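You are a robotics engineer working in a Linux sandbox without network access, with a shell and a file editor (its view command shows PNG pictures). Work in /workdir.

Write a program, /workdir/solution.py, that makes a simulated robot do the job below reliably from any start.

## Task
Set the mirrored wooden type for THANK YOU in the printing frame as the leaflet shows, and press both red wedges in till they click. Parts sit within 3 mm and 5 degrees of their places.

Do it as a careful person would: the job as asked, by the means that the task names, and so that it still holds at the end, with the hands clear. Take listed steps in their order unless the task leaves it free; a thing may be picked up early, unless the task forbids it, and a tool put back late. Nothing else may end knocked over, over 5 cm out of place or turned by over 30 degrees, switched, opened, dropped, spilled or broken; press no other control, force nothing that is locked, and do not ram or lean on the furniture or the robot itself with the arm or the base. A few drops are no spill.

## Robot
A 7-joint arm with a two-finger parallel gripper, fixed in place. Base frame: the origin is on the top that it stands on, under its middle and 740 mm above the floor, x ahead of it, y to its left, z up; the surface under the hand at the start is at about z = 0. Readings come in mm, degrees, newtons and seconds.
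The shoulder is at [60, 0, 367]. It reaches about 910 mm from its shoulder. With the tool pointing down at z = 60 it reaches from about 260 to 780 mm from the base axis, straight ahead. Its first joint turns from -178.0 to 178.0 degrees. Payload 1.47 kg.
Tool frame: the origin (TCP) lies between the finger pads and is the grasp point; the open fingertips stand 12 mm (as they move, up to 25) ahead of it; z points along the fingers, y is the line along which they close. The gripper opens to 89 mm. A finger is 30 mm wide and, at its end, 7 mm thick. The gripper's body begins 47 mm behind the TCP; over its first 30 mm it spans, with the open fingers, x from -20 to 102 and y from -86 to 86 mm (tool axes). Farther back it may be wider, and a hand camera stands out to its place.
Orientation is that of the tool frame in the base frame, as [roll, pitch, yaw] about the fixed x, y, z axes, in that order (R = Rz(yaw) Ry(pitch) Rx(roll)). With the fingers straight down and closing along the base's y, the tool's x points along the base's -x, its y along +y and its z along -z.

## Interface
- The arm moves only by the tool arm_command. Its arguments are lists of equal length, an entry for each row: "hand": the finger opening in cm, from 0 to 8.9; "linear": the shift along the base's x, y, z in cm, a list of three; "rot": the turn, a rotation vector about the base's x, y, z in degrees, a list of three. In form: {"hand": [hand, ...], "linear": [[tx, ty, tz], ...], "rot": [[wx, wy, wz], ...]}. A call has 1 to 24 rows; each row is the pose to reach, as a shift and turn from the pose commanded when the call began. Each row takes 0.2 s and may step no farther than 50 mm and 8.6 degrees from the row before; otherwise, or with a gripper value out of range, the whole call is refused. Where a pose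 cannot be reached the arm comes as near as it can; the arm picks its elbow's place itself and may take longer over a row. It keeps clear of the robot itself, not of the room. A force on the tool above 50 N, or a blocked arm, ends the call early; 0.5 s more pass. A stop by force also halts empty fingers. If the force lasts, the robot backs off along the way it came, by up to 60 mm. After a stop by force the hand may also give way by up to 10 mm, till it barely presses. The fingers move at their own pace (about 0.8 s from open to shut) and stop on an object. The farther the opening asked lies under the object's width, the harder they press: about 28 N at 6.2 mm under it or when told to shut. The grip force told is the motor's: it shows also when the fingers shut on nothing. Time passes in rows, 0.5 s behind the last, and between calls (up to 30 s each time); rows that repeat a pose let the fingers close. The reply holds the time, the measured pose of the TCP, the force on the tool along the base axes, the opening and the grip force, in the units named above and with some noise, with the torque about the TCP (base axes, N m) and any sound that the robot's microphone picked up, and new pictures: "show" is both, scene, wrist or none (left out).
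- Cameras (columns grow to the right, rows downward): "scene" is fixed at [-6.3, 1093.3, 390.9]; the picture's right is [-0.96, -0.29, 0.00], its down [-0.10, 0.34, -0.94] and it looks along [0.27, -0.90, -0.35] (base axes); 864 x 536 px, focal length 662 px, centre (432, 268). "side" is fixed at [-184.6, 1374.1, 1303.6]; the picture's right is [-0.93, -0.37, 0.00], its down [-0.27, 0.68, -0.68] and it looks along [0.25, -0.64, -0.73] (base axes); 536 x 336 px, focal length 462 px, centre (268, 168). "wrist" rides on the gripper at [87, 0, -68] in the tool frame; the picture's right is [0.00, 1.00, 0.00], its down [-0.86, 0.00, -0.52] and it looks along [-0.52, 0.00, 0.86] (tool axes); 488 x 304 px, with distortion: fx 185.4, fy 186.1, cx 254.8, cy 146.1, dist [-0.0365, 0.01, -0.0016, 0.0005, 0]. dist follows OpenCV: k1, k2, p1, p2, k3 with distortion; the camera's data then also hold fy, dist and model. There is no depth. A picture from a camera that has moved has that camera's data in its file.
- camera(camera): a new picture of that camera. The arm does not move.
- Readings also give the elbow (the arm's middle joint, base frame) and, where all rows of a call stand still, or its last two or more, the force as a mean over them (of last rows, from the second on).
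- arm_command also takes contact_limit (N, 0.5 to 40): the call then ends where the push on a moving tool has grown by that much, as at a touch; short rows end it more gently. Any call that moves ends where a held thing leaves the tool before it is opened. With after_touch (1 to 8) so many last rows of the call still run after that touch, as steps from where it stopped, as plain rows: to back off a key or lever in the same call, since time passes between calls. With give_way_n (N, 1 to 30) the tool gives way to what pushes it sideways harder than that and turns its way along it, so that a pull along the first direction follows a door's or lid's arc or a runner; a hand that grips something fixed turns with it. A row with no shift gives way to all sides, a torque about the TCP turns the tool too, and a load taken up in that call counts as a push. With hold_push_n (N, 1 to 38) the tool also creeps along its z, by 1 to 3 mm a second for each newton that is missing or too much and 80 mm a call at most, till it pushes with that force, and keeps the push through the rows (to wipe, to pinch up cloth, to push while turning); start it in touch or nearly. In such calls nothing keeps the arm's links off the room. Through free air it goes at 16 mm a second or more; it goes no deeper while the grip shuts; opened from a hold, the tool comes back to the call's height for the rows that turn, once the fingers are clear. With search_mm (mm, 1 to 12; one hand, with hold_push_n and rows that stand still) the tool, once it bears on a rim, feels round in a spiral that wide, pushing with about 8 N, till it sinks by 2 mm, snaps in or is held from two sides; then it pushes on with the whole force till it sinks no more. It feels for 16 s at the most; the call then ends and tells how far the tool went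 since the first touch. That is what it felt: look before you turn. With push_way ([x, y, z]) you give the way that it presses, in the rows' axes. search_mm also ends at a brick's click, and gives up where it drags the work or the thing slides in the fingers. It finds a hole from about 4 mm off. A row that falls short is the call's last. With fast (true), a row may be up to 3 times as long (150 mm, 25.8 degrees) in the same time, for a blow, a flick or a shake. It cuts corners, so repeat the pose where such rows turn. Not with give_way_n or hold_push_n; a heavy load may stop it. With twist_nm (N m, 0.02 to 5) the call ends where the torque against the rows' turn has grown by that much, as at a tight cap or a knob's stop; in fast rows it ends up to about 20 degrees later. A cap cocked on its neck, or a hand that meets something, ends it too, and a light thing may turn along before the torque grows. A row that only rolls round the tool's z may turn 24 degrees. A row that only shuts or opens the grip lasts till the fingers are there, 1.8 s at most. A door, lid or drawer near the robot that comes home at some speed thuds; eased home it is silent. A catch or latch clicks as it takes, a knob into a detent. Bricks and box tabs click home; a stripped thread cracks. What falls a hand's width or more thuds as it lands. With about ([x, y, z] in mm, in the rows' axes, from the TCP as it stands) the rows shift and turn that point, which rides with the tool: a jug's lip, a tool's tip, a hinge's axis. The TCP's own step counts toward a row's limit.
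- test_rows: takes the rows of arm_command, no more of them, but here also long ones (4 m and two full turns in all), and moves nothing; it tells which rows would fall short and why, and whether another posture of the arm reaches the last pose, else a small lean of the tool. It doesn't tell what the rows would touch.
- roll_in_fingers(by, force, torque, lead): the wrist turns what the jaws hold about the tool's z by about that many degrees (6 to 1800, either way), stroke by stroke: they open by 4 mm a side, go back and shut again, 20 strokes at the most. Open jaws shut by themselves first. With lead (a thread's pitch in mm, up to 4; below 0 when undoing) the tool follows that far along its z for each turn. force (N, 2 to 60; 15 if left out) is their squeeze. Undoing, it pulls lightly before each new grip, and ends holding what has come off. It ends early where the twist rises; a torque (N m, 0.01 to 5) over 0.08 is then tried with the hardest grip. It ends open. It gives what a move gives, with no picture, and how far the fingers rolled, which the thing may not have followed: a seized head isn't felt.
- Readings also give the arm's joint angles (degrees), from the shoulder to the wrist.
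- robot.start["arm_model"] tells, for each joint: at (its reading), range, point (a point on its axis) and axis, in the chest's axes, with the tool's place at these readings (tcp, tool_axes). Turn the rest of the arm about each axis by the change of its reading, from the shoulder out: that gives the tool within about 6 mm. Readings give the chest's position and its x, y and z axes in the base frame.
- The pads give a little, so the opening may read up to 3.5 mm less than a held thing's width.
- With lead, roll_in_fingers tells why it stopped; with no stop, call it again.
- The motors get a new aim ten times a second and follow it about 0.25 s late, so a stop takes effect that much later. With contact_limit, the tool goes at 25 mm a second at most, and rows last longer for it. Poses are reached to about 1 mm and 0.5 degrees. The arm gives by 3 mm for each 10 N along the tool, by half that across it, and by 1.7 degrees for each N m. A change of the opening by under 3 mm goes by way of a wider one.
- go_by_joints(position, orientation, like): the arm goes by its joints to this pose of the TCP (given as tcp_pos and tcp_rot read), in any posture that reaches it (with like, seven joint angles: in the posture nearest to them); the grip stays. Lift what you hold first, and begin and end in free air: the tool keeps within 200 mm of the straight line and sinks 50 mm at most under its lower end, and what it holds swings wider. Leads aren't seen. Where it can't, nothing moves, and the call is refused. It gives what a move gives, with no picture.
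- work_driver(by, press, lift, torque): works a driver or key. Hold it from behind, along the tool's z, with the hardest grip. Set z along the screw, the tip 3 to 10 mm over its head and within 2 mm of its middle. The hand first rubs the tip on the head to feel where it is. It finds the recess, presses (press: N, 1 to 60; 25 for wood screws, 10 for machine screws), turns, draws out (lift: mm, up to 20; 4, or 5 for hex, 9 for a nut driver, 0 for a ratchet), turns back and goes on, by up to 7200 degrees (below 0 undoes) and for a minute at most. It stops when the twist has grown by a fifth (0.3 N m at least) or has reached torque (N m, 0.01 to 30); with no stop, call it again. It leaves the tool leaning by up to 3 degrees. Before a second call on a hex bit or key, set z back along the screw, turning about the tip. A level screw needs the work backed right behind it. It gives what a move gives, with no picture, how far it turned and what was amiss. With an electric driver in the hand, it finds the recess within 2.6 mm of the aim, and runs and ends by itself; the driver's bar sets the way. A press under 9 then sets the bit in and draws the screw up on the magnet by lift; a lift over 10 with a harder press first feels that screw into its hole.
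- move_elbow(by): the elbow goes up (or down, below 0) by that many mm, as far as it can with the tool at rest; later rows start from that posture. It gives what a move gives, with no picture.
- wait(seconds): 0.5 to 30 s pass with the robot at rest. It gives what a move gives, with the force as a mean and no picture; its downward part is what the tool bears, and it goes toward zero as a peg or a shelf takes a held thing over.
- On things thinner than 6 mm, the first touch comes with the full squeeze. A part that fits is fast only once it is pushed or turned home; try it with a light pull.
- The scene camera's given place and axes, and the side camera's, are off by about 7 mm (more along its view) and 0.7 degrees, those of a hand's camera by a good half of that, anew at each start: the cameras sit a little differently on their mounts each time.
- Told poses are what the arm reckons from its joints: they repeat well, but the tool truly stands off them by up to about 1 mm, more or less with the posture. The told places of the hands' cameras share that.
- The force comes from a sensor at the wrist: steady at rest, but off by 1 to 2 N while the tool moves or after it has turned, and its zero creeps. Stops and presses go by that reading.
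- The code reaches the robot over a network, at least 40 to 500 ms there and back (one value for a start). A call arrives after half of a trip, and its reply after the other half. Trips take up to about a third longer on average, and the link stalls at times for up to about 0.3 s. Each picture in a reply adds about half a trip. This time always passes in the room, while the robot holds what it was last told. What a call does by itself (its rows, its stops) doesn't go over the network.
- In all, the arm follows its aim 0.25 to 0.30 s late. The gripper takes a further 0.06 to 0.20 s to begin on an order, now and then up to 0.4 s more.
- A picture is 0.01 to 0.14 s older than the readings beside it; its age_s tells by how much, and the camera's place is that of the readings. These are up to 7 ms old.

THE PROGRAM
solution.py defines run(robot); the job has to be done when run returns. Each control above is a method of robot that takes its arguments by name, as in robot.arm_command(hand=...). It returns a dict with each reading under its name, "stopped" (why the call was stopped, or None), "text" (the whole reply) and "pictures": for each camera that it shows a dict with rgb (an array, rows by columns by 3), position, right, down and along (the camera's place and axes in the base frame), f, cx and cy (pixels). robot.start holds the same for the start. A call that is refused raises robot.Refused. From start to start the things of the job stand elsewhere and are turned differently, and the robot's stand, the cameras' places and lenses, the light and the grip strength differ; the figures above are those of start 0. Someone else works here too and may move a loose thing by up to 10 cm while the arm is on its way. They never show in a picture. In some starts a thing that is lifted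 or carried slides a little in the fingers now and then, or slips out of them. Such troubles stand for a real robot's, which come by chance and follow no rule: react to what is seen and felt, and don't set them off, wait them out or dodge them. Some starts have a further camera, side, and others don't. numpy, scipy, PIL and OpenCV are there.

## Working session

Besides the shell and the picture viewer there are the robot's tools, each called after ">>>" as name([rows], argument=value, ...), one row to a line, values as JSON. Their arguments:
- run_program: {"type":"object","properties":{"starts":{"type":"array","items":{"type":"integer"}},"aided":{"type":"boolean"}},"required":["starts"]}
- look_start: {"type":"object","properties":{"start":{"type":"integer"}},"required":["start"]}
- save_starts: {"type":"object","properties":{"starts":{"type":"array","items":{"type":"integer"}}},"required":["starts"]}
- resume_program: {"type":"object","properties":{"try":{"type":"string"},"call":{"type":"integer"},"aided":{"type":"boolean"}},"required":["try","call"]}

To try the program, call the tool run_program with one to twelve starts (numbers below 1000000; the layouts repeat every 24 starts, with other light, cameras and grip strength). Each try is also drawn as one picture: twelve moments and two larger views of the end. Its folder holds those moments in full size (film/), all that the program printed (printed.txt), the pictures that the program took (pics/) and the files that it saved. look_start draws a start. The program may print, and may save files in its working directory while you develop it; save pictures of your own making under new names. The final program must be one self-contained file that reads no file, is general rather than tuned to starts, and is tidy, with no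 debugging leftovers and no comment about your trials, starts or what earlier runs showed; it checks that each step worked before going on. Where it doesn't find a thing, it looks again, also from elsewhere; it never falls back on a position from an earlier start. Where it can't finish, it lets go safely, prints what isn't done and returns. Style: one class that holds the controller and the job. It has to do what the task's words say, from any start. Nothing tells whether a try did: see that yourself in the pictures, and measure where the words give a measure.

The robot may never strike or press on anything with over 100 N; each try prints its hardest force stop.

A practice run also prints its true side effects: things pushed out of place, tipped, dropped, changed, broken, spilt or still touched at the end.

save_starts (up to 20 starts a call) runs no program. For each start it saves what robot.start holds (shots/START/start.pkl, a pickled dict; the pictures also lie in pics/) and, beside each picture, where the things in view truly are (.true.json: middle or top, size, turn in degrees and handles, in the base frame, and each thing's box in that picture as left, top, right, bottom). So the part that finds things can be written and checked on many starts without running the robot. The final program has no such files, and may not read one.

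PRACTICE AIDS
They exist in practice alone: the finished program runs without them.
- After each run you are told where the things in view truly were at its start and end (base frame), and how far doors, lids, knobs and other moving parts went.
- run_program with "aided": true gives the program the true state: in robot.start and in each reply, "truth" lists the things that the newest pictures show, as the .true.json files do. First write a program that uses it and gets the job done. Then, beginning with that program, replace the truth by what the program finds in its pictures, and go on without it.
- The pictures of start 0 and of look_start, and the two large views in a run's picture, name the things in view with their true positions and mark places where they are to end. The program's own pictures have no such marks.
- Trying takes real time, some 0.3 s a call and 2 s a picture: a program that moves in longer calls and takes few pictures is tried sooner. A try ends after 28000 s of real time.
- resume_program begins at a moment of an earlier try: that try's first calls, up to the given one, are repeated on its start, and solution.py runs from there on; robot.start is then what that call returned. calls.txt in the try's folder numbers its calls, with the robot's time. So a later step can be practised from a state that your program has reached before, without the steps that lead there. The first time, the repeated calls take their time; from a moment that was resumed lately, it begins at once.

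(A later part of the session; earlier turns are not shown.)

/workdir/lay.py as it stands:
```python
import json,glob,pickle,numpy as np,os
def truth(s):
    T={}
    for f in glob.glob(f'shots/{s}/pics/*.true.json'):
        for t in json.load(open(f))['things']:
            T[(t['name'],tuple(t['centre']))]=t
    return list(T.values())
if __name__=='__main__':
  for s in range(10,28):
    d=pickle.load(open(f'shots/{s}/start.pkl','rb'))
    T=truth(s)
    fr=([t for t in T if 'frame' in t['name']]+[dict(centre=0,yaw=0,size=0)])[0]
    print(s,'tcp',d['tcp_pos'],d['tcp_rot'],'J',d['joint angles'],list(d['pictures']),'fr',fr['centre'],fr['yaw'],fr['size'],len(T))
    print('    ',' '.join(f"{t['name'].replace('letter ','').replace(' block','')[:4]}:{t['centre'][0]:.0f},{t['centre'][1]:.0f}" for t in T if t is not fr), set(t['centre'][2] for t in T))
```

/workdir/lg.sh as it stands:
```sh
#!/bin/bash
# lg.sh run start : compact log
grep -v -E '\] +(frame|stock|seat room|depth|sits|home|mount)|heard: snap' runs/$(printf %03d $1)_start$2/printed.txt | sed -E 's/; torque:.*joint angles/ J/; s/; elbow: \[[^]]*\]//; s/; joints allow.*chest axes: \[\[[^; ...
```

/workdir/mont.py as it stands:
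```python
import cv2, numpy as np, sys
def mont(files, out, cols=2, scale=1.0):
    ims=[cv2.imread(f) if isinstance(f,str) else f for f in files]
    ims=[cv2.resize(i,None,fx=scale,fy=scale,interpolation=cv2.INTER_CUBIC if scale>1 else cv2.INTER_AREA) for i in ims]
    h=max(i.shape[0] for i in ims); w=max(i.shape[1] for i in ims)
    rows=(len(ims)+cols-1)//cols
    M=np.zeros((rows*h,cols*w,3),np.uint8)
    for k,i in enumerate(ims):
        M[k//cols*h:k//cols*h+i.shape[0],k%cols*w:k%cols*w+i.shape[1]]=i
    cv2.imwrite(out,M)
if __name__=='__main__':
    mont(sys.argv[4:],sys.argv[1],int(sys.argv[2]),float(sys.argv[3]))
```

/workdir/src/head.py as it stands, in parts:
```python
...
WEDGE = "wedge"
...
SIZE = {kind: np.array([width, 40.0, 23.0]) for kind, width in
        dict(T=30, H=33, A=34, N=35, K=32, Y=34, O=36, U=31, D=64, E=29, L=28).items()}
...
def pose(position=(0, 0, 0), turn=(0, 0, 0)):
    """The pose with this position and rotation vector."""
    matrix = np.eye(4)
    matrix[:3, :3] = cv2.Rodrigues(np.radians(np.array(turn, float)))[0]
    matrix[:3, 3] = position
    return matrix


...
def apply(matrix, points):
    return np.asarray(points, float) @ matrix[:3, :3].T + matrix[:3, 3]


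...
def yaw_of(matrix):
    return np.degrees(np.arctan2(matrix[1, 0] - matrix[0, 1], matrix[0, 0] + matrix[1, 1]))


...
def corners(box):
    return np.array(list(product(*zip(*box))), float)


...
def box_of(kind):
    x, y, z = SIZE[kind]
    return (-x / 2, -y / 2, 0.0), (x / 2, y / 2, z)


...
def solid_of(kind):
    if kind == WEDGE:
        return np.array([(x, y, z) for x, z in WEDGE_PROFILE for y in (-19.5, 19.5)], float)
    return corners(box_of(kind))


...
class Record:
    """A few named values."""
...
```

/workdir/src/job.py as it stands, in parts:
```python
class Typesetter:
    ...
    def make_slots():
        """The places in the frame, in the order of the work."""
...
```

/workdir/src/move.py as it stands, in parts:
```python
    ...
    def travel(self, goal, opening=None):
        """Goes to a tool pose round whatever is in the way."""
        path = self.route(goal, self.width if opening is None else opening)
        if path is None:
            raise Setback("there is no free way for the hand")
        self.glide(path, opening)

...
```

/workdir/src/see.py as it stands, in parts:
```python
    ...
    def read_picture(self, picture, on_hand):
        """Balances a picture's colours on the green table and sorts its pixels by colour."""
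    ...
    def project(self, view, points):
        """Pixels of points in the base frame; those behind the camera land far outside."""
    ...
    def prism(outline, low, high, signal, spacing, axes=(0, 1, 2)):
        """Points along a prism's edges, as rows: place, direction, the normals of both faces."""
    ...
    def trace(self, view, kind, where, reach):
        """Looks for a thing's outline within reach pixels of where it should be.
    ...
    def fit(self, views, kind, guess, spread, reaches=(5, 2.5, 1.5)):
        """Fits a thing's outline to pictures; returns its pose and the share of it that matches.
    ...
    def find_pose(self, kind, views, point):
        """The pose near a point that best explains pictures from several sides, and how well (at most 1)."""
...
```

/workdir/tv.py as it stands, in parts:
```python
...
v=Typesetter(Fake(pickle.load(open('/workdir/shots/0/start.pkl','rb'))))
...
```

```bash
cd /workdir && ls runs/012_start14 runs/012_start20 runs/012_start7 runs/012_start1 | grep -v png | tr '\n' ' '; ./lg.sh 12 20 200 | grep -v -E 'grip|stage False' | head -70;  ./lg.sh 12 7 200 | grep -v -E 'grip|stage False' | head -50
```

```text
runs/012_start1: calls.txt exam1.pkl exam10.pkl exam11.pkl exam12.pkl exam13.pkl exam14.pkl exam15.pkl exam2.pkl exam3.pkl exam4.pkl exam5.pkl exam6.pkl exam7.pkl exam8.pkl exam9.pkl film pics printed.txt solution.py state.pkl  runs/012_start14: calls.txt exam1.pkl exam2.pkl exam3.pkl exam4.pkl exam5.pkl exam6.pkl exam7.pkl exam8.pkl film pics printed.txt solution.py state.pkl  runs/012_start20: calls.txt exam1.pkl exam2.pkl exam3.pkl exam4.pkl exam5.pkl exam6.pkl film pics printed.txt solution.py state.pkl  runs/012_start7: calls.txt exam1.pkl exam2.pkl exam3.pkl film pics printed.txt solution.py state.pkl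 [0] survey [520. 244.] 0.00 0.78350365 [500. 488.] -7.00 0.8537116
[25] calibrated [519.4 245.5] -0.24 0.98 [ 2.8 -4.8 9.7] [-0.1 0.2 -0.1]
[25] sheet [502.3 486.3] -6.76 0.95
[77] pick H [807.1 361.6 11.5] -3.51 tilt 0.00 0.97 open 66.00 twist 29.93 z [ 70.6 -4.3 -70.7] stage [0. 0. 1.]
[86] put down [706.6 158.1 -0.1] twist 0.00 z [ 68.7 16.8 -70.7] tilt 0.00
[94] down 0.29 [ 0.5 -0.2 0.7]
[212] pick Y [656.7 392. 11.5] 44.99 tilt 0.00 0.94 open 50.00 twist -101.52 z [ 6.2 -6.2 -99.6] stage [0. 0. 1.]
[221] put down [474.5 408.6 -0.3] twist -104.79 z [ 7.5 -4.4 -99.6] tilt 0.00
[229] down -0.01 [0.1 0.1 0.4]
[324] pick D [753.3 242.8 11.5] 151.54 tilt 0.00 0.92 open 80.00 twist 137.57 z [ 8.3 15.3 -98.5] stage [0. 0. 1.]
[334] put down [668.8 136.3 -0.6] twist 134.77 z [ 9.3 14.7 -98.5] tilt 0.00
[341] down 0.63 [ 0.1 -0.1 0.4]
[344] straighten [31.8, 47.9, -25.0, 94.7, 41.6, 39.9, 105.6]
[349] -> [28.7, 8.4, -0.8, 99.6, 0.2, 72.1, 105.4]
[383] pick wedge [701.7 338.3 10.5] 79.53 tilt 0.00 0.97 open 55.00 twist 128.14 z [ 1.6 8.6 -99.6] stage [0. 0. 1.]
[392] put down [682.4 235.8 -0.3] twist 119.84 z [ 1.4 8.6 -99.6] tilt 0.00
[397] !! t: 396.9; tcp_pos: [682.7, 234.8, 60.2]; tcp_rot: [179.9, 4.9, -99.1]; force: [-0.1, 0.0, -0.2] J: [24.8, 58.1, -7.5, 74.8, 14.8, 46.0, 109.9]; stopped in row 2: the held thing left the tool;
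wedge: the piece slipped out of the fingers.
[398] search wedge [679. 237.2 12. ] 3 0 9
[416] examined wedge [679.3 237.2 12. ] views 46 4 -> [680.5 233.6 13.6] up [-67.1 -0.1 -74.2] yaw -99.98 q 0.44 1
[430] pick wedge [680.5 233.6 13.6] -99.98 tilt 137.87 0.44 open 55.00 twist 120.03 z [ -0.1 0. -100. ] stage [-1. -0. -0.]
[441] put down [579.1 93.5 9. ] twist 0.00 z [ 69.6 12.5 -70.7] tilt 92.87
[451] down 6.54 [0.3 0. 1. ]
[454] straighten [60.1, 66.3, -59.1, 137.4, -30.2, -59.8, 65.2]
[459] -> [27.3, 8.1, 0.8, 100.1, 0.0, 71.6, 65.0]
[459] search wedge [415.8 246.6 12. ] 3 0 9
[462] search wedge [411.4 284.8 12. ] 2 0 9
[464] search wedge [575.4 93.1 12. ] 1 0 9
[483] examined wedge [575.8 90.4 12. ] views 55 4 -> [575.4 91.9 9.1] up [-81.8 -1. 57.5] yaw -171.39 q 0.60 2
[493] pick wedge [575.4 91.9 9.1] -171.39 tilt 54.93 0.60 open 65.00 twist 1.30 z [ 33.6 6.2 -94. ] stage [0. 0. 1.]
[502] put down [601. 12.3 0.8] twist 0.00 z [-45.3 -1. -89.2] tilt 8.00
[509] down 1.78 [0. 0.2 0.4]
[513] search wedge [590.9 11.3 12. ] 2 0 9
[533] examined wedge [588.7 11.7 12. ] views 62 4 -> [585.5 11.7 9.2] up [ 89.9 -0.1 -43.8] yaw -176.01 q 0.57 3
[542] pick wedge [585.5 11.7 9.2] -176.01 tilt 115.98 0.57 open 55.00 twist -2.66 z [ -0. 0.1 -100. ] stage [1. 0. 0.]
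[551] put down [578.2 93.4 7.2] twist 0.00 z [ 43.1 7.8 -89.9] tilt 90.00
[558] down 5.06 [-0.1 -0.4 0.3]
[561] search wedge [585.7 95. 74.7] 4 0 9
[581] examined wedge [595.5 96.5 12. ] views 69 4 -> [593.4 96.5 8.9] up [81.6 1.9 57.8] yaw 6.03 q 0.57 4
[593] pick wedge [593.4 96.5 8.9] 6.03 tilt 54.67 0.57 open 65.00 twist 3.86 z [ 33.8 5.7 -94. ] stage [0. 0. 1.]
[602] put down [506.7 96.7 1.1] twist 0.00 z [-43.9 -9.5 -89.4] tilt 8.00
[609] down 1.42 [-0.1 0.1 0.7]
[613] search wedge [496.9 94.2 12. ] 4 0 9
[632] examined wedge [494.2 93.9 12. ] views 76 4 -> [492.4 93. 9.4] up [81.5 1.5 57.9] yaw 11.13 q 0.49 5
[642] pick wedge [492.4 93. 9.4] 11.13 tilt 54.59 0.49 open 65.00 twist 0.69 z [ 33.2 8.2 -94. ] stage [0. 0. 1.]
[652] put down [420.6 97.3 0.6] twist 0.00 z [-43.2 -11.7 -89.4] tilt 8.00
[659] down 2.21 [-0.1 0.3 0.5]
[662] search wedge [409.3 94.2 12. ] 4 0 9
[682] examined wedge [407.3 93.9 12. ] views 83 4 -> [405.4 92.9 9. ] up [81.7 2.5 57.6] yaw 13.46 q 0.66 6
[692] pick wedge [405.4 92.9 9. ] 13.46 tilt 54.82 0.66 open 65.00 twist 1.03 z [ 32.6 10.7 -93.9] stage [0. 0. 1.]
[701] put down [353.2 156.1 0.6] twist 0.00 z [-39.8 -21.2 -89.2] tilt 8.00
[708] down 1.35 [ 0.1 -0.1 0.6]
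[712] straighten [-5.3, 64.6, 51.9, 97.7, 136.3, -72.7, -143.0]
[715] !! t: 715.1; tcp_pos: [422.1, 193.2, 198.1]; tcp_rot: [-180.0, 16.2, 82.6]; force: [-0.2, 0.3, -0.4] J: [-10.9, 70.3, 81.7, 101.2, 109.4, -94.6, -175.6]; out of reach, approached as far as the a
wedge: the arm was stopped (out of reach).
[715] straighten [-10.9, 70.3, 81.7, 101.2, 109.4, -94.6, -175.6]
[718] !! t: 717.6; tcp_pos: [421.5, 193.2, 199.3]; tcp_rot: [179.7, 15.8, 82.5]; force: [0.0, 0.1, -0.2] J: [-11.3, 70.0, 81.9, 101.8, 109.3, -94.3, -175.4]; out of reach, approached as far as the arm
wedge: the arm was stopped (out of reach).
[718] straighten [-11.3, 70.0, 81.9, 101.8, 109.3, -94.3, -175.4]
[720] !! t: 719.9; tcp_pos: [420.7, 193.9, 199.1]; tcp_rot: [179.7, 15.8, 83.0]; force: [0.1, -0.1, -0.1] J: [-11.3, 70.0, 82.0, 102.1, 109.3, -94.2, -175.6]; out of reach, approached as far as the ar
wedge: the arm was stopped (out of reach).
[720] straighten [-11.3, 70.0, 82.0, 102.1, 109.3, -94.2, -175.6]
[722] !! t: 722.1; tcp_pos: [420.8, 193.8, 200.3]; tcp_rot: [179.7, 15.8, 83.0]; force: [0.0, 0.0, -0.1] J: [-11.3, 69.9, 82.1, 102.0, 109.3, -94.3, -175.6]; out of reach, approached as far as the arm
wedge: the arm was stopped (out of reach).
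[722] straighten [-11.3, 69.9, 82.1, 102.0, 109.3, -94.3, -175.6]
[724] !! t: 724.5; tcp_pos: [420.3, 193.8, 201.1]; tcp_rot: [179.0, 15.6, 83.3]; force: [0.0, 0.1, -0.1] J: [-11.5, 69.4, 82.2, 102.9, 109.0, -94.0, -175.4]; out of reach, approached as far as the arm
wedge: the arm was stopped (out of reach).
Not done: wedge could not be set. Still to set: wedge, wedge.
[726] cpu 70.51 views 89
[0] survey [240. 280.] -89.00 0.81563973 [472. 340.] -88.00 0.66629
[30] calibrated [246.1 278.6] -90.05 0.83 [ 2. 5. -1.1] [-0.1 0.1 0.1]
[30] sheet [482.6 341.4] -87.73 0.89
[71] pick H [177.4 80.3 11.5] 38.93 tilt 0.00 0.86 open 50.00 twist -4.12 z [-32.9 -26.6 -90.6] stage [0. 0. 1.]
[79] put down [407.3 226.6 1. ] twist -29.13 z [-15.5 -30.5 -94. ] tilt 5.00
H: the piece slipped out of the fingers.
[82] !! t: 82.4; tcp_pos: [412.9, 237.1, 78.7]; tcp_rot: [-179.9, 20.0, 63.1]; force: [0.2, 0.0, 0.1] J: [67.2, 34.4, -30.1, 120.2, 11.4, 48.5, -33.1]; stopped in row 1: the held thing left the tool; 
H: the arm was stopped (stopped in row 1: the held thing left the tool; the commanded pose is now the measured one).
[84] search H [400.9 226.2 12. ] 3 3 7
[104] examined H [402.3 227.6 12. ] views 16 4 -> [403.5 231.1 15.5] up [99.9 2.3 -2.6] yaw 61.99 q 0.60 1
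[111] pick H [403.5 231.1 15.5] 61.99 tilt 91.48 0.60 open 56.00 twist 150.18 z [ 13.4 31.5 -93.9] stage [0. 0. 1.]
[119] put down [367.2 386. 5.7] twist 0.00 z [ 47.3 59.5 -65. ] tilt 22.00
[132] down -0.07 [-0.4 0.1 0.5]
[158] straighten [-12.4, 9.8, 54.3, 157.3, -27.1, 19.7, -23.1]
[163] -> [54.5, -18.9, 1.6, 129.0, 0.6, 69.8, -23.5]
[217] search K [338.4 188. 77.9] 2 1 7
[218] search K [368.2 132.9 12. ] 1 1 7
[220] search K [511.7 600.6 12. ] 0 1 7
[246] !! t: 246.1; tcp_pos: [455.7, 546.1, 118.1]; tcp_rot: [-179.6, -59.8, 1.9]; force: [-0.2, 0.3, 0.0] J: [69.5, 90.3, 21.9, 29.7, 88.7, -67.8, -69.7]; out of reach, approached as far as the arm ca
K: the arm was stopped (out of reach).
[246] straighten [69.5, 90.3, 21.9, 29.7, 88.7, -67.8, -69.7]
[255] -> [55.5, -18.6, 0.7, 128.7, 0.4, 70.1, -70.0]
[278] pick K [525.4 616.8 11.5] 166.93 tilt 0.00 0.86 open 56.00 twist -127.62 z [ 57.3 1.9 -81.9] stage [0. 0. 1.]
[287] put down [402.7 519.4 3.7] twist -118.62 z [ 34.1 -2.2 -94. ] tilt 15.00
[298] down -0.62 [-0.3 -0.1 0.6]
[301] straighten [26.6, 54.7, 45.6, 94.9, -71.9, 56.2, -70.5]
[308] -> [54.8, -18.8, 1.2, 128.8, 0.6, 69.9, -71.2]
[339] straighten [115.5, 27.4, -53.5, 139.9, 45.6, 31.3, 114.4]
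[345] -> [54.8, -18.6, 1.5, 128.6, 0.4, 70.1, 114.2]
Y: the piece does not sit right.
[389] straighten [129.1, 12.0, -61.7, 163.0, 44.1, 15.3, 37.2]
[395] -> [54.8, -18.6, 1.7, 128.7, 0.4, 70.1, 36.8]
[395] search Y [205. 239.5 12. ] 0 1 7
[411] examined Y [205.6 235. 12. ] views 48 4 -> [211.6 237. 20. ] up [ 5. -0.9 99.9] yaw -88.64 q 0.52 2
[421] pick Y [211.6 237. 20. ] -88.64 tilt 2.89 0.52 open 60.00 twist 56.16 z [ 0.1 -5. -99.9] stage [0. 0. 1.]
[429] put down [ 42.7 329.6 -0.3] twist 60.03 z [ 0.7 0.5 -100. ] tilt 0.00
[436] down 1.40 [0. 0.3 0.4]
[464] straighten [12.4, -0.1, 45.5, 165.2, -2.3, 16.3, -29.9]
[468] -> [57.7, -18.8, -1.2, 128.9, -0.5, 69.8, -29.6]
[481] !! t: 481.1; tcp_pos: [222.4, 296.2, 81.5]; tcp_rot: [179.8, -0.1, 97.5]; force: [-0.6, 0.2, 0.3] J: [71.2, 11.4, -8.3, 155.7, 7.0, 12.9, -41.3]; stopped in row 10: the held thing left the tool;
O: the piece slipped out of the fingers.
[481] search O [222.5 296.2 61.5] 4 1 7
[499] examined O [228.4 352.2 12. ] views 60 4 -> [222.5 348.8 27. ] up [12.1 30.2 94.6] yaw -70.47 q 0.51 3
[508] pick O [222.5 348.8 27. ] -70.47 tilt 18.97 0.51 open 52.00 twist 46.87 z [ 3.8 -11.4 -99.3] stage [0. 0. 1.]
[516] put down [262.8 454.9 -0.3] twist 44.40 z [-28.4 -10.9 -95.3] tilt 0.00
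[522] down 0.36 [-0.3 0. 0.6]
THANK YOU is set and both wedges have clicked.
[658] cpu 62.01 views 79
```

```bash
cd /workdir && cat > tex.py <<'E'
from tv import *
def load(run,s,n):
    d=f'/workdir/runs/{run:03d}_start{s}'
    e=pickle.load(open(f'{d}/exam{n}.pkl','rb'))
    v.mount,v.frame,v.sheet,v.wall=e['mount'],e['frame'],e['sheet'],e['wall']
    v.slots=v.make_slots()
    for sl,f in zip(v.slots,e['filled']): sl.filled=f
    v.loose=[Record(kind=k,pose=p,match=1,range=100,examined=False) for k,p in e['loose']]
    st=pickle.load(open(d+'/state.pkl','rb')); fs=sorted(glob.glob(d+'/pics/*_wrist.png'))[1:]
    ws=[]
    for w in e['views']:
        i=[k for k,(t,o,told) in enumerate(st['tools']) if np.allclose(told,w['told'],atol=1e-9)][0]
        p=json.load(open(fs[i][:-4]+'.json')); p['rgb']=cv2.imread(fs[i])[...,::-1].copy(); told=w['told']
        p=dict(p,position=told[:3,3],right=told[:3,0],down=told[:3,1],along=told[:3,2])
        v.tool,v.width=w['tool'],w['opening']
        x=v.read_picture(p,True); x.rgb=p['rgb']; ws.append(x)
    return e['kind'],ws,e['point']
def draw(w,kind,where,half=32,k=6,lines=True):
    c=v.project(w,apply(where,[[0,0,11]]))[0]; x0,y0=int(c[0])-half,int(c[1])-half
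    pad=cv2.copyMakeBorder(w.rgb[...,::-1],400,400,400,400,cv2.BORDER_CONSTANT)
    im=cv2.resize(pad[y0+400:y0+400+2*half,x0+400:x0+400+2*half],None,fx=k,fy=k,interpolation=cv2.INTER_CUBIC)
    if not lines: return im
    if kind==WEDGE:
        C=solid_of(kind); E=[(2*i,2*i+1) for i in range(6)]+[(2*i+j,(2*i+2)%12+j) for i in range(6) for j in (0,1)]
    else:
        C=corners(box_of(kind)); E=[(i,j) for i in range(8) for j in range(i) if (C[i]!=C[j]).sum()==1]
    P=(v.project(w,apply(where,C))-(x0,y0)+.5)*k
    for i,j in E: cv2.line(im,tuple(np.int32(P[i])),tuple(np.int32(P[j])),(0,255,255) if C[i,2]>20 and C[j,2]>20 else (255,255,0),1)
    return im
if __name__=='__main__':
    ims=[]
    for a in sys.argv[1:]:
        kind,ws,pt=load(*map(int,a.split(',')))
        t=time.time(); where,q=v.find_pose(kind,ws,pt); print(a,kind,apply(where,(0,0,SIZE[kind][2]/2)),'up',where[2,:3],round(yaw_of(where)),round(q,2),round(time.time()-t,1))
        h=24 if kind==WEDGE else 48
        ims+=[draw(w,kind,where,h,288//(2*h)) for w in ws]+[np.zeros((288,288,3),np.uint8)]*(4-len(ws))
    mont(ims,'v/a.png',4,1)
E
OMP_NUM_THREADS=1 python3 tex.py 12,14,2 12,14,3 12,14,4 12,14,5 12,14,8
```

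```text
12,14,2 wedge [339.9  716.1   11.58] up [-0.27 -0.1  -0.96] -33 0.62 2.3
12,14,3 wedge [161.75 533.35  18.45] up [-0.03 -1.    0.02] -17 0.66 2.1
12,14,4 wedge [ 77.17 538.67  12.93] up [-0.79  0.01 -0.62] 179 0.69 2.1
12,14,5 wedge [146.33 509.22   8.49] up [ 0.95 -0.   -0.32] -100 0.7 2.1
12,14,8 wedge [116.1  553.09   8.14] up [ 1.   -0.    0.03] -60 0.66 2.0
```

View /workdir/v/a.png

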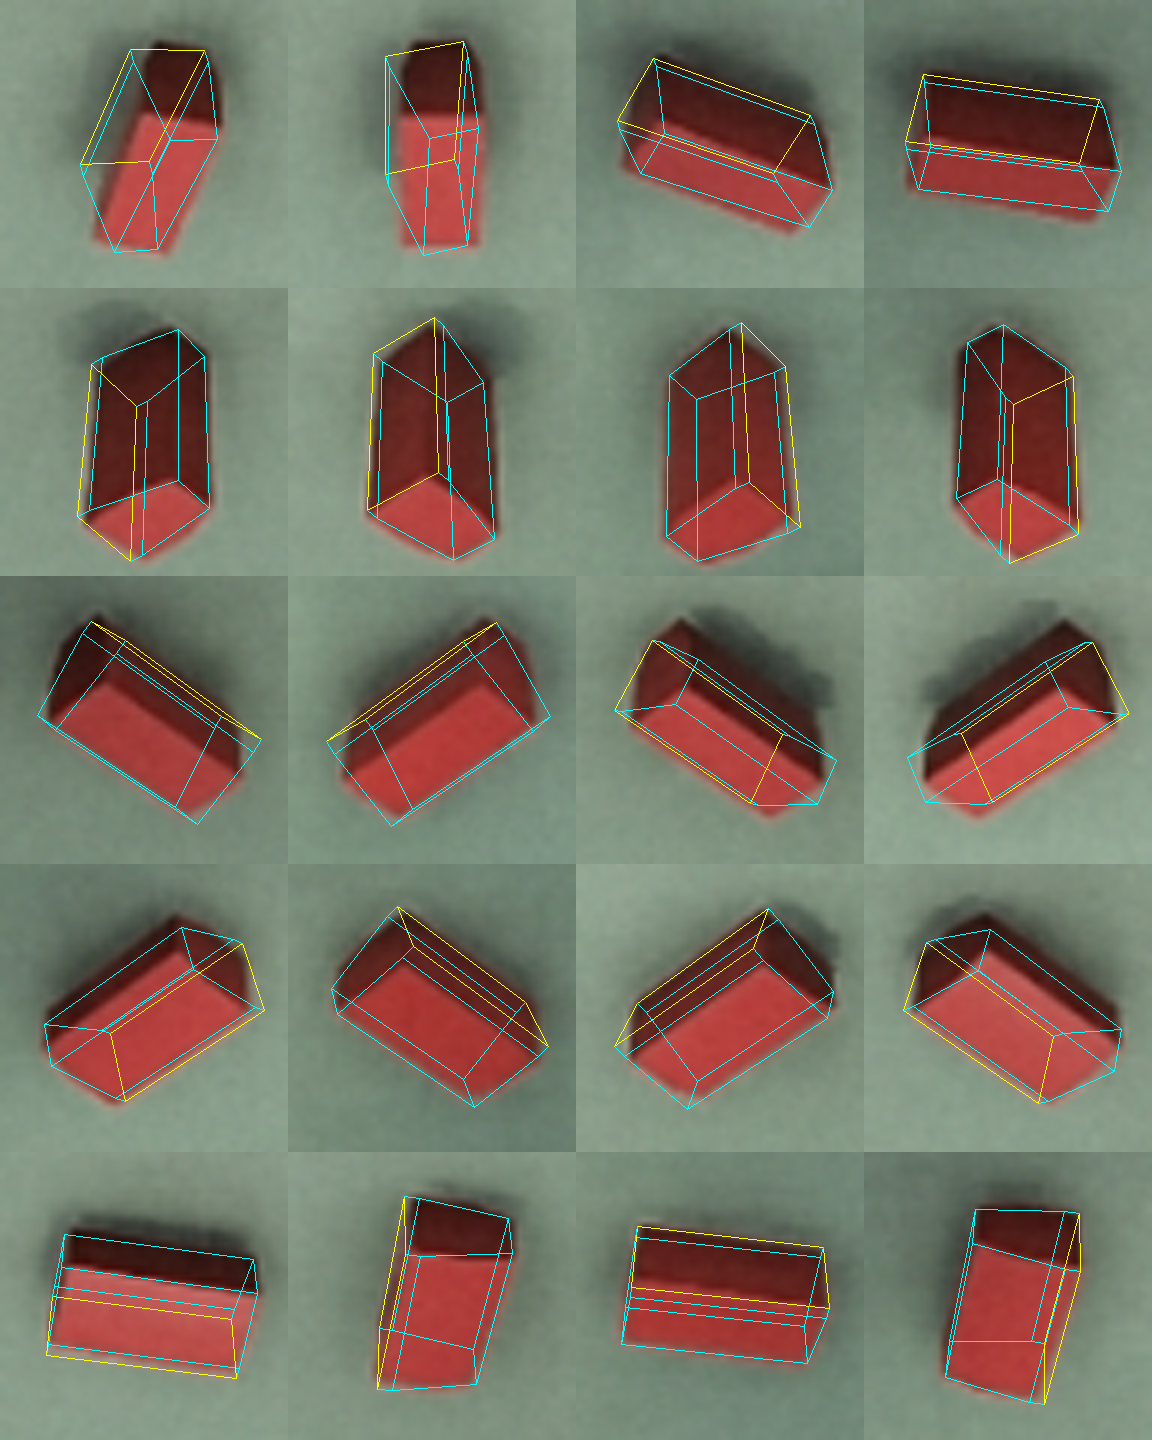

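```bash
cd /workdir && cat > t6.py <<'E'
from tex import *
# rectify the end face of the wedge in several exams
ims=[]
for a in ('12,14,2','12,14,3','12,14,4','12,14,5','12,14,8','12,20,1','12,20,2','12,20,3','12,20,4'):
    kind,ws,pt=load(*map(int,a.split(',')))
    where,q=v.find_pose(kind,ws,pt)
    mid=pose((0,0,10.5)); res=[]
    t=time.time()
    for ang in range(0,360,20):
        g=where@mid@pose(turn=(0,ang,0))@inv(mid)
        f,share=v.fit(ws,kind,g,(3,3,3,8,12,8),(3,2,1.5))
        res.append((share,ang,f))
    res.sort(key=lambda r:-r[0])
    f=res[0][2]
    print(a,round(time.time()-t,1),apply(f,(0,0,10.5)),'minz',apply(f,solid_of(kind))[:,2].min().round(1),[(round(s,2),tuple(g[2,:3].round(2))) for s,ang,g in res[:5]])
    ims+=[draw(w,kind,f,22,6) for w in ws]
mont(ims[:24],'v/a.png',4,1)
E
OMP_NUM_THREADS=1 python3 t6.py | sed 's/np.float64//g'
```

```text
12,14,2 1.5 [339.08 715.77   9.94] minz -0.6 [((0.97), ((0.02), (0.0), (1.0))), ((0.96), ((0.01), (0.0), (1.0))), ((0.96), ((-0.07), (-0.0), (1.0))), ((0.95), ((0.01), (0.0), (1.0))), ((0.78), ((0.47), (0.04), (-0.88)))]
12,14,3 1.5 [161.2  532.25  18.79] minz -0.8 [((0.92), ((-0.0), (-1.0), (-0.01))), ((0.92), ((-0.0), (-1.0), (-0.01))), ((0.91), ((-0.0), (-1.0), (-0.01))), ((0.91), ((-0.0), (-1.0), (-0.01))), ((0.74), ((-0.0), (-1.0), (-0.01)))]
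12,14,4 1.8 [ 76.76 538.36   9.78] minz -0.9 [((0.96), ((0.02), (-0.0), (1.0))), ((0.96), ((-0.0), (-0.0), (1.0))), ((0.96), ((-0.0), (-0.0), (1.0))), ((0.95), ((-0.04), (-0.0), (1.0))), ((0.67), ((0.92), (-0.0), (-0.4)))]
12,14,5 2.2 [146.82 508.2    7.56] minz -0.9 [((0.97), ((1.0), (-0.0), (-0.04))), ((0.97), ((1.0), (-0.0), (-0.04))), ((0.96), ((1.0), (-0.0), (-0.04))), ((0.86), ((-0.97), (0.0), (-0.25))), ((0.85), ((-0.97), (0.0), (-0.25)))]
12,14,8 1.6 [116.23 552.42   7.49] minz -0.9 [((0.94), ((1.0), (0.0), (-0.04))), ((0.94), ((1.0), (0.0), (-0.04))), ((0.94), ((1.0), (0.0), (-0.04))), ((0.92), ((0.99), (0.0), (-0.11))), ((0.85), ((-0.97), (0.0), (-0.26)))]
12,20,1 1.4 [679.37 235.71   9.92] minz -0.7 [((0.83), ((-0.01), (-0.0), (1.0))), ((0.82), ((-0.01), (-0.0), (1.0))), ((0.82), ((-0.02), (-0.0), (1.0))), ((0.65), ((0.5), (-0.01), (-0.87))), ((0.64), ((0.5), (-0.01), (-0.87)))]
12,20,2 1.6 [575.65  93.06   7.84] minz -0.8 [((0.93), ((-1.0), (0.0), (-0.06))), ((0.93), ((-1.0), (0.0), (-0.06))), ((0.92), ((-1.0), (0.0), (-0.06))), ((0.92), ((-1.0), (0.0), (-0.01))), ((0.88), ((0.97), (0.0), (-0.24)))]
12,20,3 1.7 [586.87  11.89   7.93] minz -0.6 [((0.93), ((-1.0), (0.0), (-0.05))), ((0.93), ((-1.0), (-0.0), (-0.05))), ((0.93), ((-1.0), (-0.0), (-0.06))), ((0.89), ((0.97), (0.0), (-0.24))), ((0.89), ((0.97), (-0.0), (-0.24)))]
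12,20,4 2.0 [593.82  96.32   7.8 ] minz -0.7 [((0.94), ((1.0), (-0.0), (-0.05))), ((0.94), ((1.0), (-0.0), (-0.05))), ((0.94), ((1.0), (-0.0), (-0.05))), ((0.94), ((1.0), (0.0), (0.01))), ((0.9), ((-0.97), (0.0), (-0.25)))]
```

View /workdir/v/a.png

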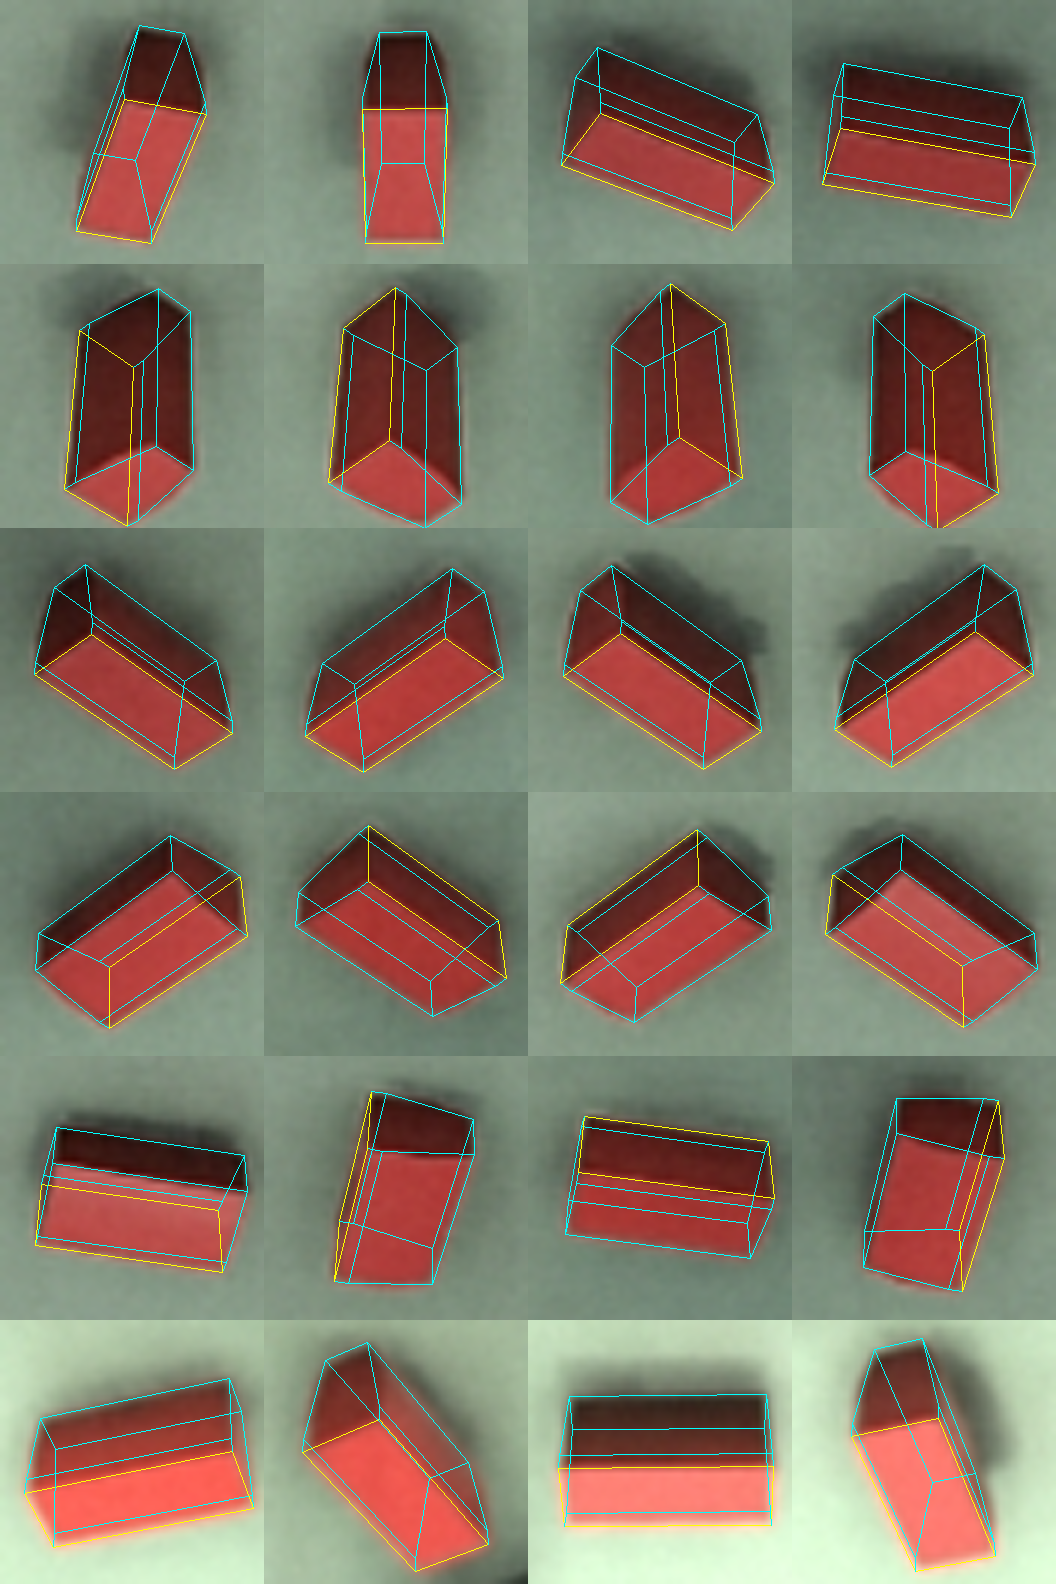

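```bash
cd /workdir && cat > t7.py <<'E'
from tex import *
import tv
sets=[]
mid=pose((0,0,10.5))
for a in ('12,14,2','12,14,3','12,14,4','12,14,5','12,14,8','12,20,1','12,20,2','12,20,4'):
    kind,ws,pt=load(*map(int,a.split(',')))
    where,q=v.find_pose(kind,ws,pt)
    f,share=max((v.fit(ws,kind,where@mid@pose(turn=(0,ang,0))@inv(mid),(3,3,3,8,12,8),(3,2,1.5)) for ang in range(0,360,20)),key=lambda r:r[1])
    sets.append((ws,f,v.mount.copy()))
def cost(ws,f):
    r=[];n=0
    for w in ws:
        hit,c=v.trace(w,WEDGE,f,1.5); n+=c
        r.append(((v.project(w,apply(f,hit[:,:3]))-hit[:,3:5])*hit[:,5:]).sum(1))
    r=np.concatenate(r); return np.exp(-(r/0.5)**2).sum()/n
for half in (8,8.25):
 for a in (4,4.75,5.5):
  for h in (6,8,10,12,15,18):
    prof=[(-a,0),(a,0),(half,h),(half,21),(-half,21),(-half,h)]
    v.shapes[WEDGE]=[v.prism(prof,-19.5,19.5,s,2,(0,2,1)) for s in ('red','light')]
    out=[];alt=[]
    for ws,f,m in sets:
        v.mount=m; g,_=v.fit(ws,WEDGE,f,(3,3,3,8,12,8),(2,1.5)); out.append(cost(ws,g))
        g,_=v.fit(ws,WEDGE,f@mid@pose(turn=(0,180,0))@inv(mid),(3,3,3,8,12,8),(3,2,1.5)); alt.append(cost(ws,g))
    print(half,a,h,np.mean(out).round(3),np.array(out),np.array(out)-alt,flush=True)
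E
OMP_NUM_THREADS=1 python3 t7.py
```

```text
8 4 6 0.701 [0.73 0.74 0.75 0.75 0.68 0.59 0.67 0.7 ] [0.38 0.22 0.37 0.19 0.07 0.22 0.11 0.14]
8 4 8 0.71 [0.73 0.76 0.77 0.76 0.7  0.53 0.7  0.73] [0.22 0.26 0.42 0.18 0.08 0.15 0.11 0.14]
8 4 10 0.711 [0.7  0.74 0.77 0.76 0.72 0.54 0.71 0.74] [0.39 0.26 0.41 0.17 0.09 0.18 0.11 0.14]
8 4 12 0.708 [0.7  0.71 0.78 0.75 0.7  0.55 0.72 0.75] [0.32 0.25 0.43 0.16 0.07 0.25 0.12 0.15]
8 4 15 0.707 [0.78 0.67 0.76 0.71 0.68 0.63 0.7  0.73] [0.36 0.24 0.34 0.16 0.07 0.29 0.12 0.14]
8 4 18 0.699 [0.79 0.64 0.77 0.69 0.65 0.64 0.68 0.73] [0.37 0.21 0.34 0.17 0.07 0.32 0.13 0.14]
8 4.75 6 0.699 [0.72 0.73 0.74 0.76 0.7  0.55 0.67 0.71] [0.4  0.24 0.42 0.13 0.07 0.23 0.04 0.07]
8 4.75 8 0.707 [0.69 0.75 0.76 0.78 0.72 0.53 0.69 0.73] [0.32 0.27 0.45 0.14 0.08 0.27 0.05 0.07]
8 4.75 10 0.711 [0.69 0.74 0.77 0.79 0.72 0.54 0.71 0.73] [0.29 0.28 0.45 0.15 0.08 0.22 0.06 0.08]
8 4.75 12 0.734 [0.78 0.73 0.79 0.78 0.72 0.61 0.72 0.75] [0.42 0.29 0.41 0.15 0.08 0.25 0.07 0.08]
8 4.75 15 0.721 [0.78 0.69 0.78 0.75 0.7  0.62 0.71 0.74] [0.39 0.28 0.4  0.15 0.08 0.23 0.08 0.1 ]
8 4.75 18 0.717 [0.78 0.67 0.79 0.74 0.68 0.63 0.7  0.75] [0.41 0.25 0.41 0.16 0.09 0.27 0.09 0.11]
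8 5.5 6 0.625 [0.64 0.62 0.64 0.7  0.68 0.5  0.61 0.61] [ 0.33  0.15  0.24 -0.02  0.06  0.13 -0.08 -0.07]
8 5.5 8 0.647 [0.69 0.63 0.66 0.71 0.68 0.56 0.62 0.62] [ 0.3   0.16  0.24 -0.01  0.06  0.21 -0.08 -0.08]
8 5.5 10 0.655 [0.71 0.64 0.67 0.71 0.69 0.56 0.63 0.63] [ 0.25  0.19  0.25 -0.    0.06  0.19 -0.07 -0.07]
8 5.5 12 0.659 [0.72 0.64 0.69 0.71 0.68 0.57 0.63 0.64] [ 0.25  0.21  0.26 -0.01  0.06  0.18 -0.07 -0.08]
8 5.5 15 0.656 [0.72 0.61 0.7  0.69 0.67 0.58 0.64 0.64] [ 0.27  0.21  0.28  0.01  0.07  0.19 -0.05 -0.06]
8 5.5 18 0.655 [0.72 0.6  0.72 0.69 0.66 0.59 0.63 0.64] [ 0.29  0.18  0.31  0.02  0.08  0.2  -0.05 -0.05]
8.25 4 6 0.665 [0.68 0.67 0.68 0.72 0.64 0.57 0.65 0.69] [0.38 0.2  0.35 0.18 0.06 0.23 0.1  0.14]
8.25 4 8 0.681 [0.68 0.7  0.71 0.75 0.68 0.53 0.68 0.71] [0.19 0.23 0.38 0.18 0.1  0.14 0.11 0.15]
8.25 4 10 0.686 [0.66 0.7  0.71 0.76 0.7  0.52 0.71 0.73] [0.39 0.25 0.39 0.18 0.09 0.18 0.12 0.15]
8.25 4 12 0.691 [0.66 0.69 0.72 0.75 0.7  0.53 0.72 0.75] [0.34 0.25 0.4  0.18 0.09 0.23 0.13 0.16]
8.25 4 15 0.694 [0.74 0.65 0.71 0.72 0.68 0.61 0.71 0.74] [0.3  0.24 0.32 0.17 0.08 0.27 0.13 0.15]
8.25 4 18 0.691 [0.76 0.64 0.72 0.7  0.65 0.63 0.69 0.74] [0.32 0.22 0.32 0.19 0.09 0.29 0.15 0.16]
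8.25 4.75 6 0.656 [0.65 0.64 0.67 0.73 0.67 0.56 0.65 0.68] [0.27 0.2  0.35 0.13 0.06 0.24 0.02 0.04]
8.25 4.75 8 0.666 [0.64 0.67 0.7  0.75 0.69 0.51 0.67 0.7 ] [0.22 0.23 0.4  0.13 0.06 0.22 0.02 0.04]
8.25 4.75 10 0.673 [0.62 0.67 0.71 0.76 0.7  0.52 0.69 0.71] [0.23 0.25 0.39 0.14 0.06 0.19 0.04 0.05]
8.25 4.75 12 0.7 [0.72 0.67 0.73 0.76 0.71 0.59 0.7  0.72] [0.28 0.26 0.36 0.14 0.06 0.22 0.05 0.05]
8.25 4.75 15 0.695 [0.72 0.65 0.73 0.75 0.69 0.6  0.7  0.73] [0.33 0.26 0.36 0.16 0.07 0.22 0.07 0.07]
8.25 4.75 18 0.696 [0.73 0.64 0.75 0.73 0.67 0.62 0.69 0.74] [0.35 0.24 0.38 0.17 0.07 0.24 0.08 0.09]
8.25 5.5 6 0.578 [0.56 0.53 0.58 0.66 0.65 0.49 0.58 0.58] [ 0.22  0.07  0.12 -0.05  0.04  0.08 -0.1  -0.09]
8.25 5.5 8 0.586 [0.55 0.54 0.6  0.67 0.66 0.49 0.59 0.59] [ 0.15  0.08  0.18 -0.05  0.04  0.13 -0.11 -0.1 ]
8.25 5.5 10 0.612 [0.63 0.57 0.61 0.67 0.67 0.55 0.6  0.6 ] [ 0.18  0.12  0.24 -0.04  0.04  0.17 -0.1  -0.1 ]
8.25 5.5 12 0.619 [0.65 0.58 0.63 0.67 0.66 0.55 0.61 0.6 ] [ 0.19  0.15  0.25 -0.04  0.03  0.17 -0.1  -0.11]
8.25 5.5 15 0.622 [0.66 0.57 0.65 0.67 0.65 0.56 0.61 0.61] [ 0.2   0.18  0.26 -0.02  0.04  0.17 -0.08 -0.09]
8.25 5.5 18 0.626 [0.67 0.57 0.67 0.66 0.64 0.58 0.61 0.62] [ 0.22  0.16  0.3  -0.01  0.06  0.19 -0.07 -0.08]
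```

```bash
cd /workdir
./lg.sh 12 1 200 | grep -v -E 'grip|stage False|search' | head -50; sed -i 's/^WEDGE_PROFILE = .*/WEDGE_PROFILE = [(-4.5, 0), (4.5, 0), (8, 11.5), (8, 21), (-8, 21), (-8, 11.5)]/' src/head.py; OMP_NUM_THREADS=1 python3 tex.py 12,1,1 12,1,2 12,1,15 12,7,2 12,7,3 12,14,1
```

```text
[0] survey [404. 252.] -1.00 0.42751956 [504. 488.] 0.00 0.75589633
[24] calibrated [419.1 245.3] 0.05 0.99 [2.3 3.8 2.4] [-0.2 -0.1 -0.3]
[24] sheet [497.9 486.4] -0.34 0.88
[123] straighten [-5.8, 30.4, 41.2, 127.9, -35.0, 34.2, -117.9]
[128] -> [33.4, -8.1, 0.8, 118.7, 0.2, 69.4, -118.1]
[187] pick Y [718.4 398.3 11.5] -46.69 tilt 0.00 0.96 open 50.00 twist -12.24 z [ 18.8 17.8 -96.6] stage [0. 0. 1.]
Y: the piece slipped out of the fingers.
[198] !! t: 198.4; tcp_pos: [686.3, 391.2, 101.3]; tcp_rot: [179.6, -7.6, 97.1]; force: [-0.1, -0.2, 0.0] J: [30.1, 83.8, -1.2, 19.7, 8.4, 73.4, -69.3]; out of reach, approached as far as the arm can:
Y: the arm was stopped (out of reach).
[203] pick Y [695.7 393.8 11.5] 17.30 tilt 0.00 0.96 open 56.00 twist 14.56 z [ 16.6 5.2 -98.5] stage [0. 0. 1.]
[212] put down [610.2 374.9 0.1] twist 15.09 z [ 16.4 5.7 -98.5] tilt 0.00
[219] down 0.27 [0.4 0.1 0.2]
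[320] pick D [701.9 314.3 11.5] 171.10 tilt 0.00 0.92 open 80.00 twist 124.87 z [ 1.3 8.6 -99.6] stage [0. 0. 1.]
[328] put down [597.9 316.3 -0.9] twist 119.86 z [ -0.1 8.7 -99.6] tilt 0.00
[335] down 0.90 [ 0. -0.1 0.6]
[338] straighten [56.9, 53.8, -35.6, 88.5, 44.1, 49.6, 93.1]
[343] -> [32.0, -8.2, 2.2, 118.7, 0.3, 69.3, 92.7]
[357] !! t: 357.0; tcp_pos: [380.5, 215.3, 81.6]; tcp_rot: [179.9, 0.0, -0.1]; force: [-0.2, 0.2, -0.4] J: [26.7, 16.9, 6.2, 145.9, -6.3, 17.5, 38.7]; stopped in row 10: the held thing left the tool; 
D: the piece slipped out of the fingers.
[377] examined D [458.6 249.6 12. ] views 50 4 -> [474.4 264.4 43.4] up [ 2.8 8.7 99.6] yaw 178.71 q 0.21 1
[408] examined D [514.7 246.5 12. ] views 58 4 -> [477.2 266.4 41.7] up [ 0.5 4.6 99.9] yaw -1.69 q 0.12 2
[502] examined D [439.8 242.7 12. ] views 78 4 -> [475.2 266. 42.5] up [-1.3 8. 99.7] yaw 179.61 q 0.21 3
[533] !! t: 533.1; tcp_pos: [659.1, 321.3, 207.2]; tcp_rot: [179.9, 0.2, -112.1]; force: [-0.1, -0.3, 0.3] J: [175.2, -80.3, -90.7, 58.5, -81.2, 94.3, 166.2]; out of reach, approached as far as the ar
D: the arm was stopped (out of reach).
[533] straighten [175.2, -80.3, -90.7, 58.5, -81.2, 94.3, 166.2]
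[541] -> [25.8, -8.2, 8.2, 118.6, 0.9, 69.6, 139.3]
[582] examined D [466.6 250.8 12. ] views 95 4 -> [474.7 264.7 43.1] up [ -2.2 -1.7 100. ] yaw -2.87 q 0.20 4
[604] examined D [496.2 242.9 12. ] views 100 4 -> [474.6 265.4 43.2] up [-1. -6.4 99.8] yaw -0.77 q 0.20 5
D: the piece was not found.
[710] examined D [486.4 250.5 12. ] views 126 4 -> [474.9 265.3 42.6] up [-1. 3.8 99.9] yaw 178.11 q 0.20 6
[758] examined D [469.2 250.9 12. ] views 137 4 -> [475.4 264.5 43.3] up [-0.9 -4.6 99.9] yaw -1.90 q 0.20 7
D: the piece was not found.
[854] examined D [467.1 250.7 12. ] views 159 4 -> [474.9 265.1 43.3] up [ 0.4 5. 99.9] yaw 178.98 q 0.21 8
[875] examined D [504.7 247.5 12. ] views 164 4 -> [474.8 265.2 42.9] up [-0.7 -6. 99.8] yaw -0.87 q 0.20 9
D: the piece was not found.
[925] straighten [57.1, 39.2, -56.7, 102.6, 38.0, 59.6, -162.4]
[936] -> [37.6, -8.2, -3.2, 118.8, -0.3, 69.3, -139.8]
[976] examined D [486.6 249.7 12. ] views 188 4 -> [476.8 265.6 43. ] up [ 1.6 -9.5 99.5] yaw -2.00 q 0.18 10
[1014] examined D [466.6 250.9 12. ] views 198 4 -> [474.6 265.1 43.2] up [ 0.9 10.7 99.4] yaw 179.73 q 0.21 11
[1036] examined D [508.7 242. 12. ] views 203 4 -> [475.2 266.6 43.3] up [-3.2 7.8 99.6] yaw 0.02 q 0.16 12
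[1052] !! t: 1051.7; tcp_pos: [622.2, 355.2, 199.3]; tcp_rot: [-180.0, 0.0, -112.4]; force: [0.8, 0.0, 0.1] J: [175.1, -79.8, -91.8, 65.6, -80.0, 92.6, 173.2]; out of reach, approached as far as the a
D: the arm was stopped (out of reach).
[1052] straighten [175.1, -79.8, -91.8, 65.6, -80.0, 92.6, 173.2]
[1057] -> [26.2, -8.2, 7.6, 118.7, 1.1, 69.4, 138.9]
D: the piece was not found.
[1159] examined D [483.9 242.8 12. ] views 233 4 -> [479.7 264.9 41.4] up [ 4.2 -0.6 -99.9] yaw 15.99 q 0.06 13
[1179] examined D [433. 242.3 12. ] views 237 4 -> [474.8 265.3 42.6] up [ 2.8 6.2 99.8] yaw 178.68 q 0.23 14
[1227] examined D [466.7 250.7 12. ] views 249 4 -> [475.2 262.5 42.8] up [ 3.8 6.2 99.7] yaw -178.15 q 0.16 15
D: the piece was not found.
Not done: D could not be set. Still to set: D, wedge, wedge.
12,1,1 D [474.38 264.44  43.38] up [0.03 0.09 1.  ] 179 0.21 5.6
12,1,2 D [477.21 266.43  41.69] up [0.   0.05 1.  ] -2 0.12 5.7
12,1,15 D [475.2  262.49  42.8 ] up [0.04 0.06 1.  ] -178 0.16 6.1
12,7,2 Y [211.62 237.    20.  ] up [ 0.05 -0.01  1.  ] -89 0.52 3.4
12,7,3 O [222.32 348.7   27.13] up [0.12 0.31 0.94] -70 0.51 4.0
12,14,1 O [237.53 430.54  25.  ] up [ 0.02 -0.31  0.95] 32 0.47 3.4
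```

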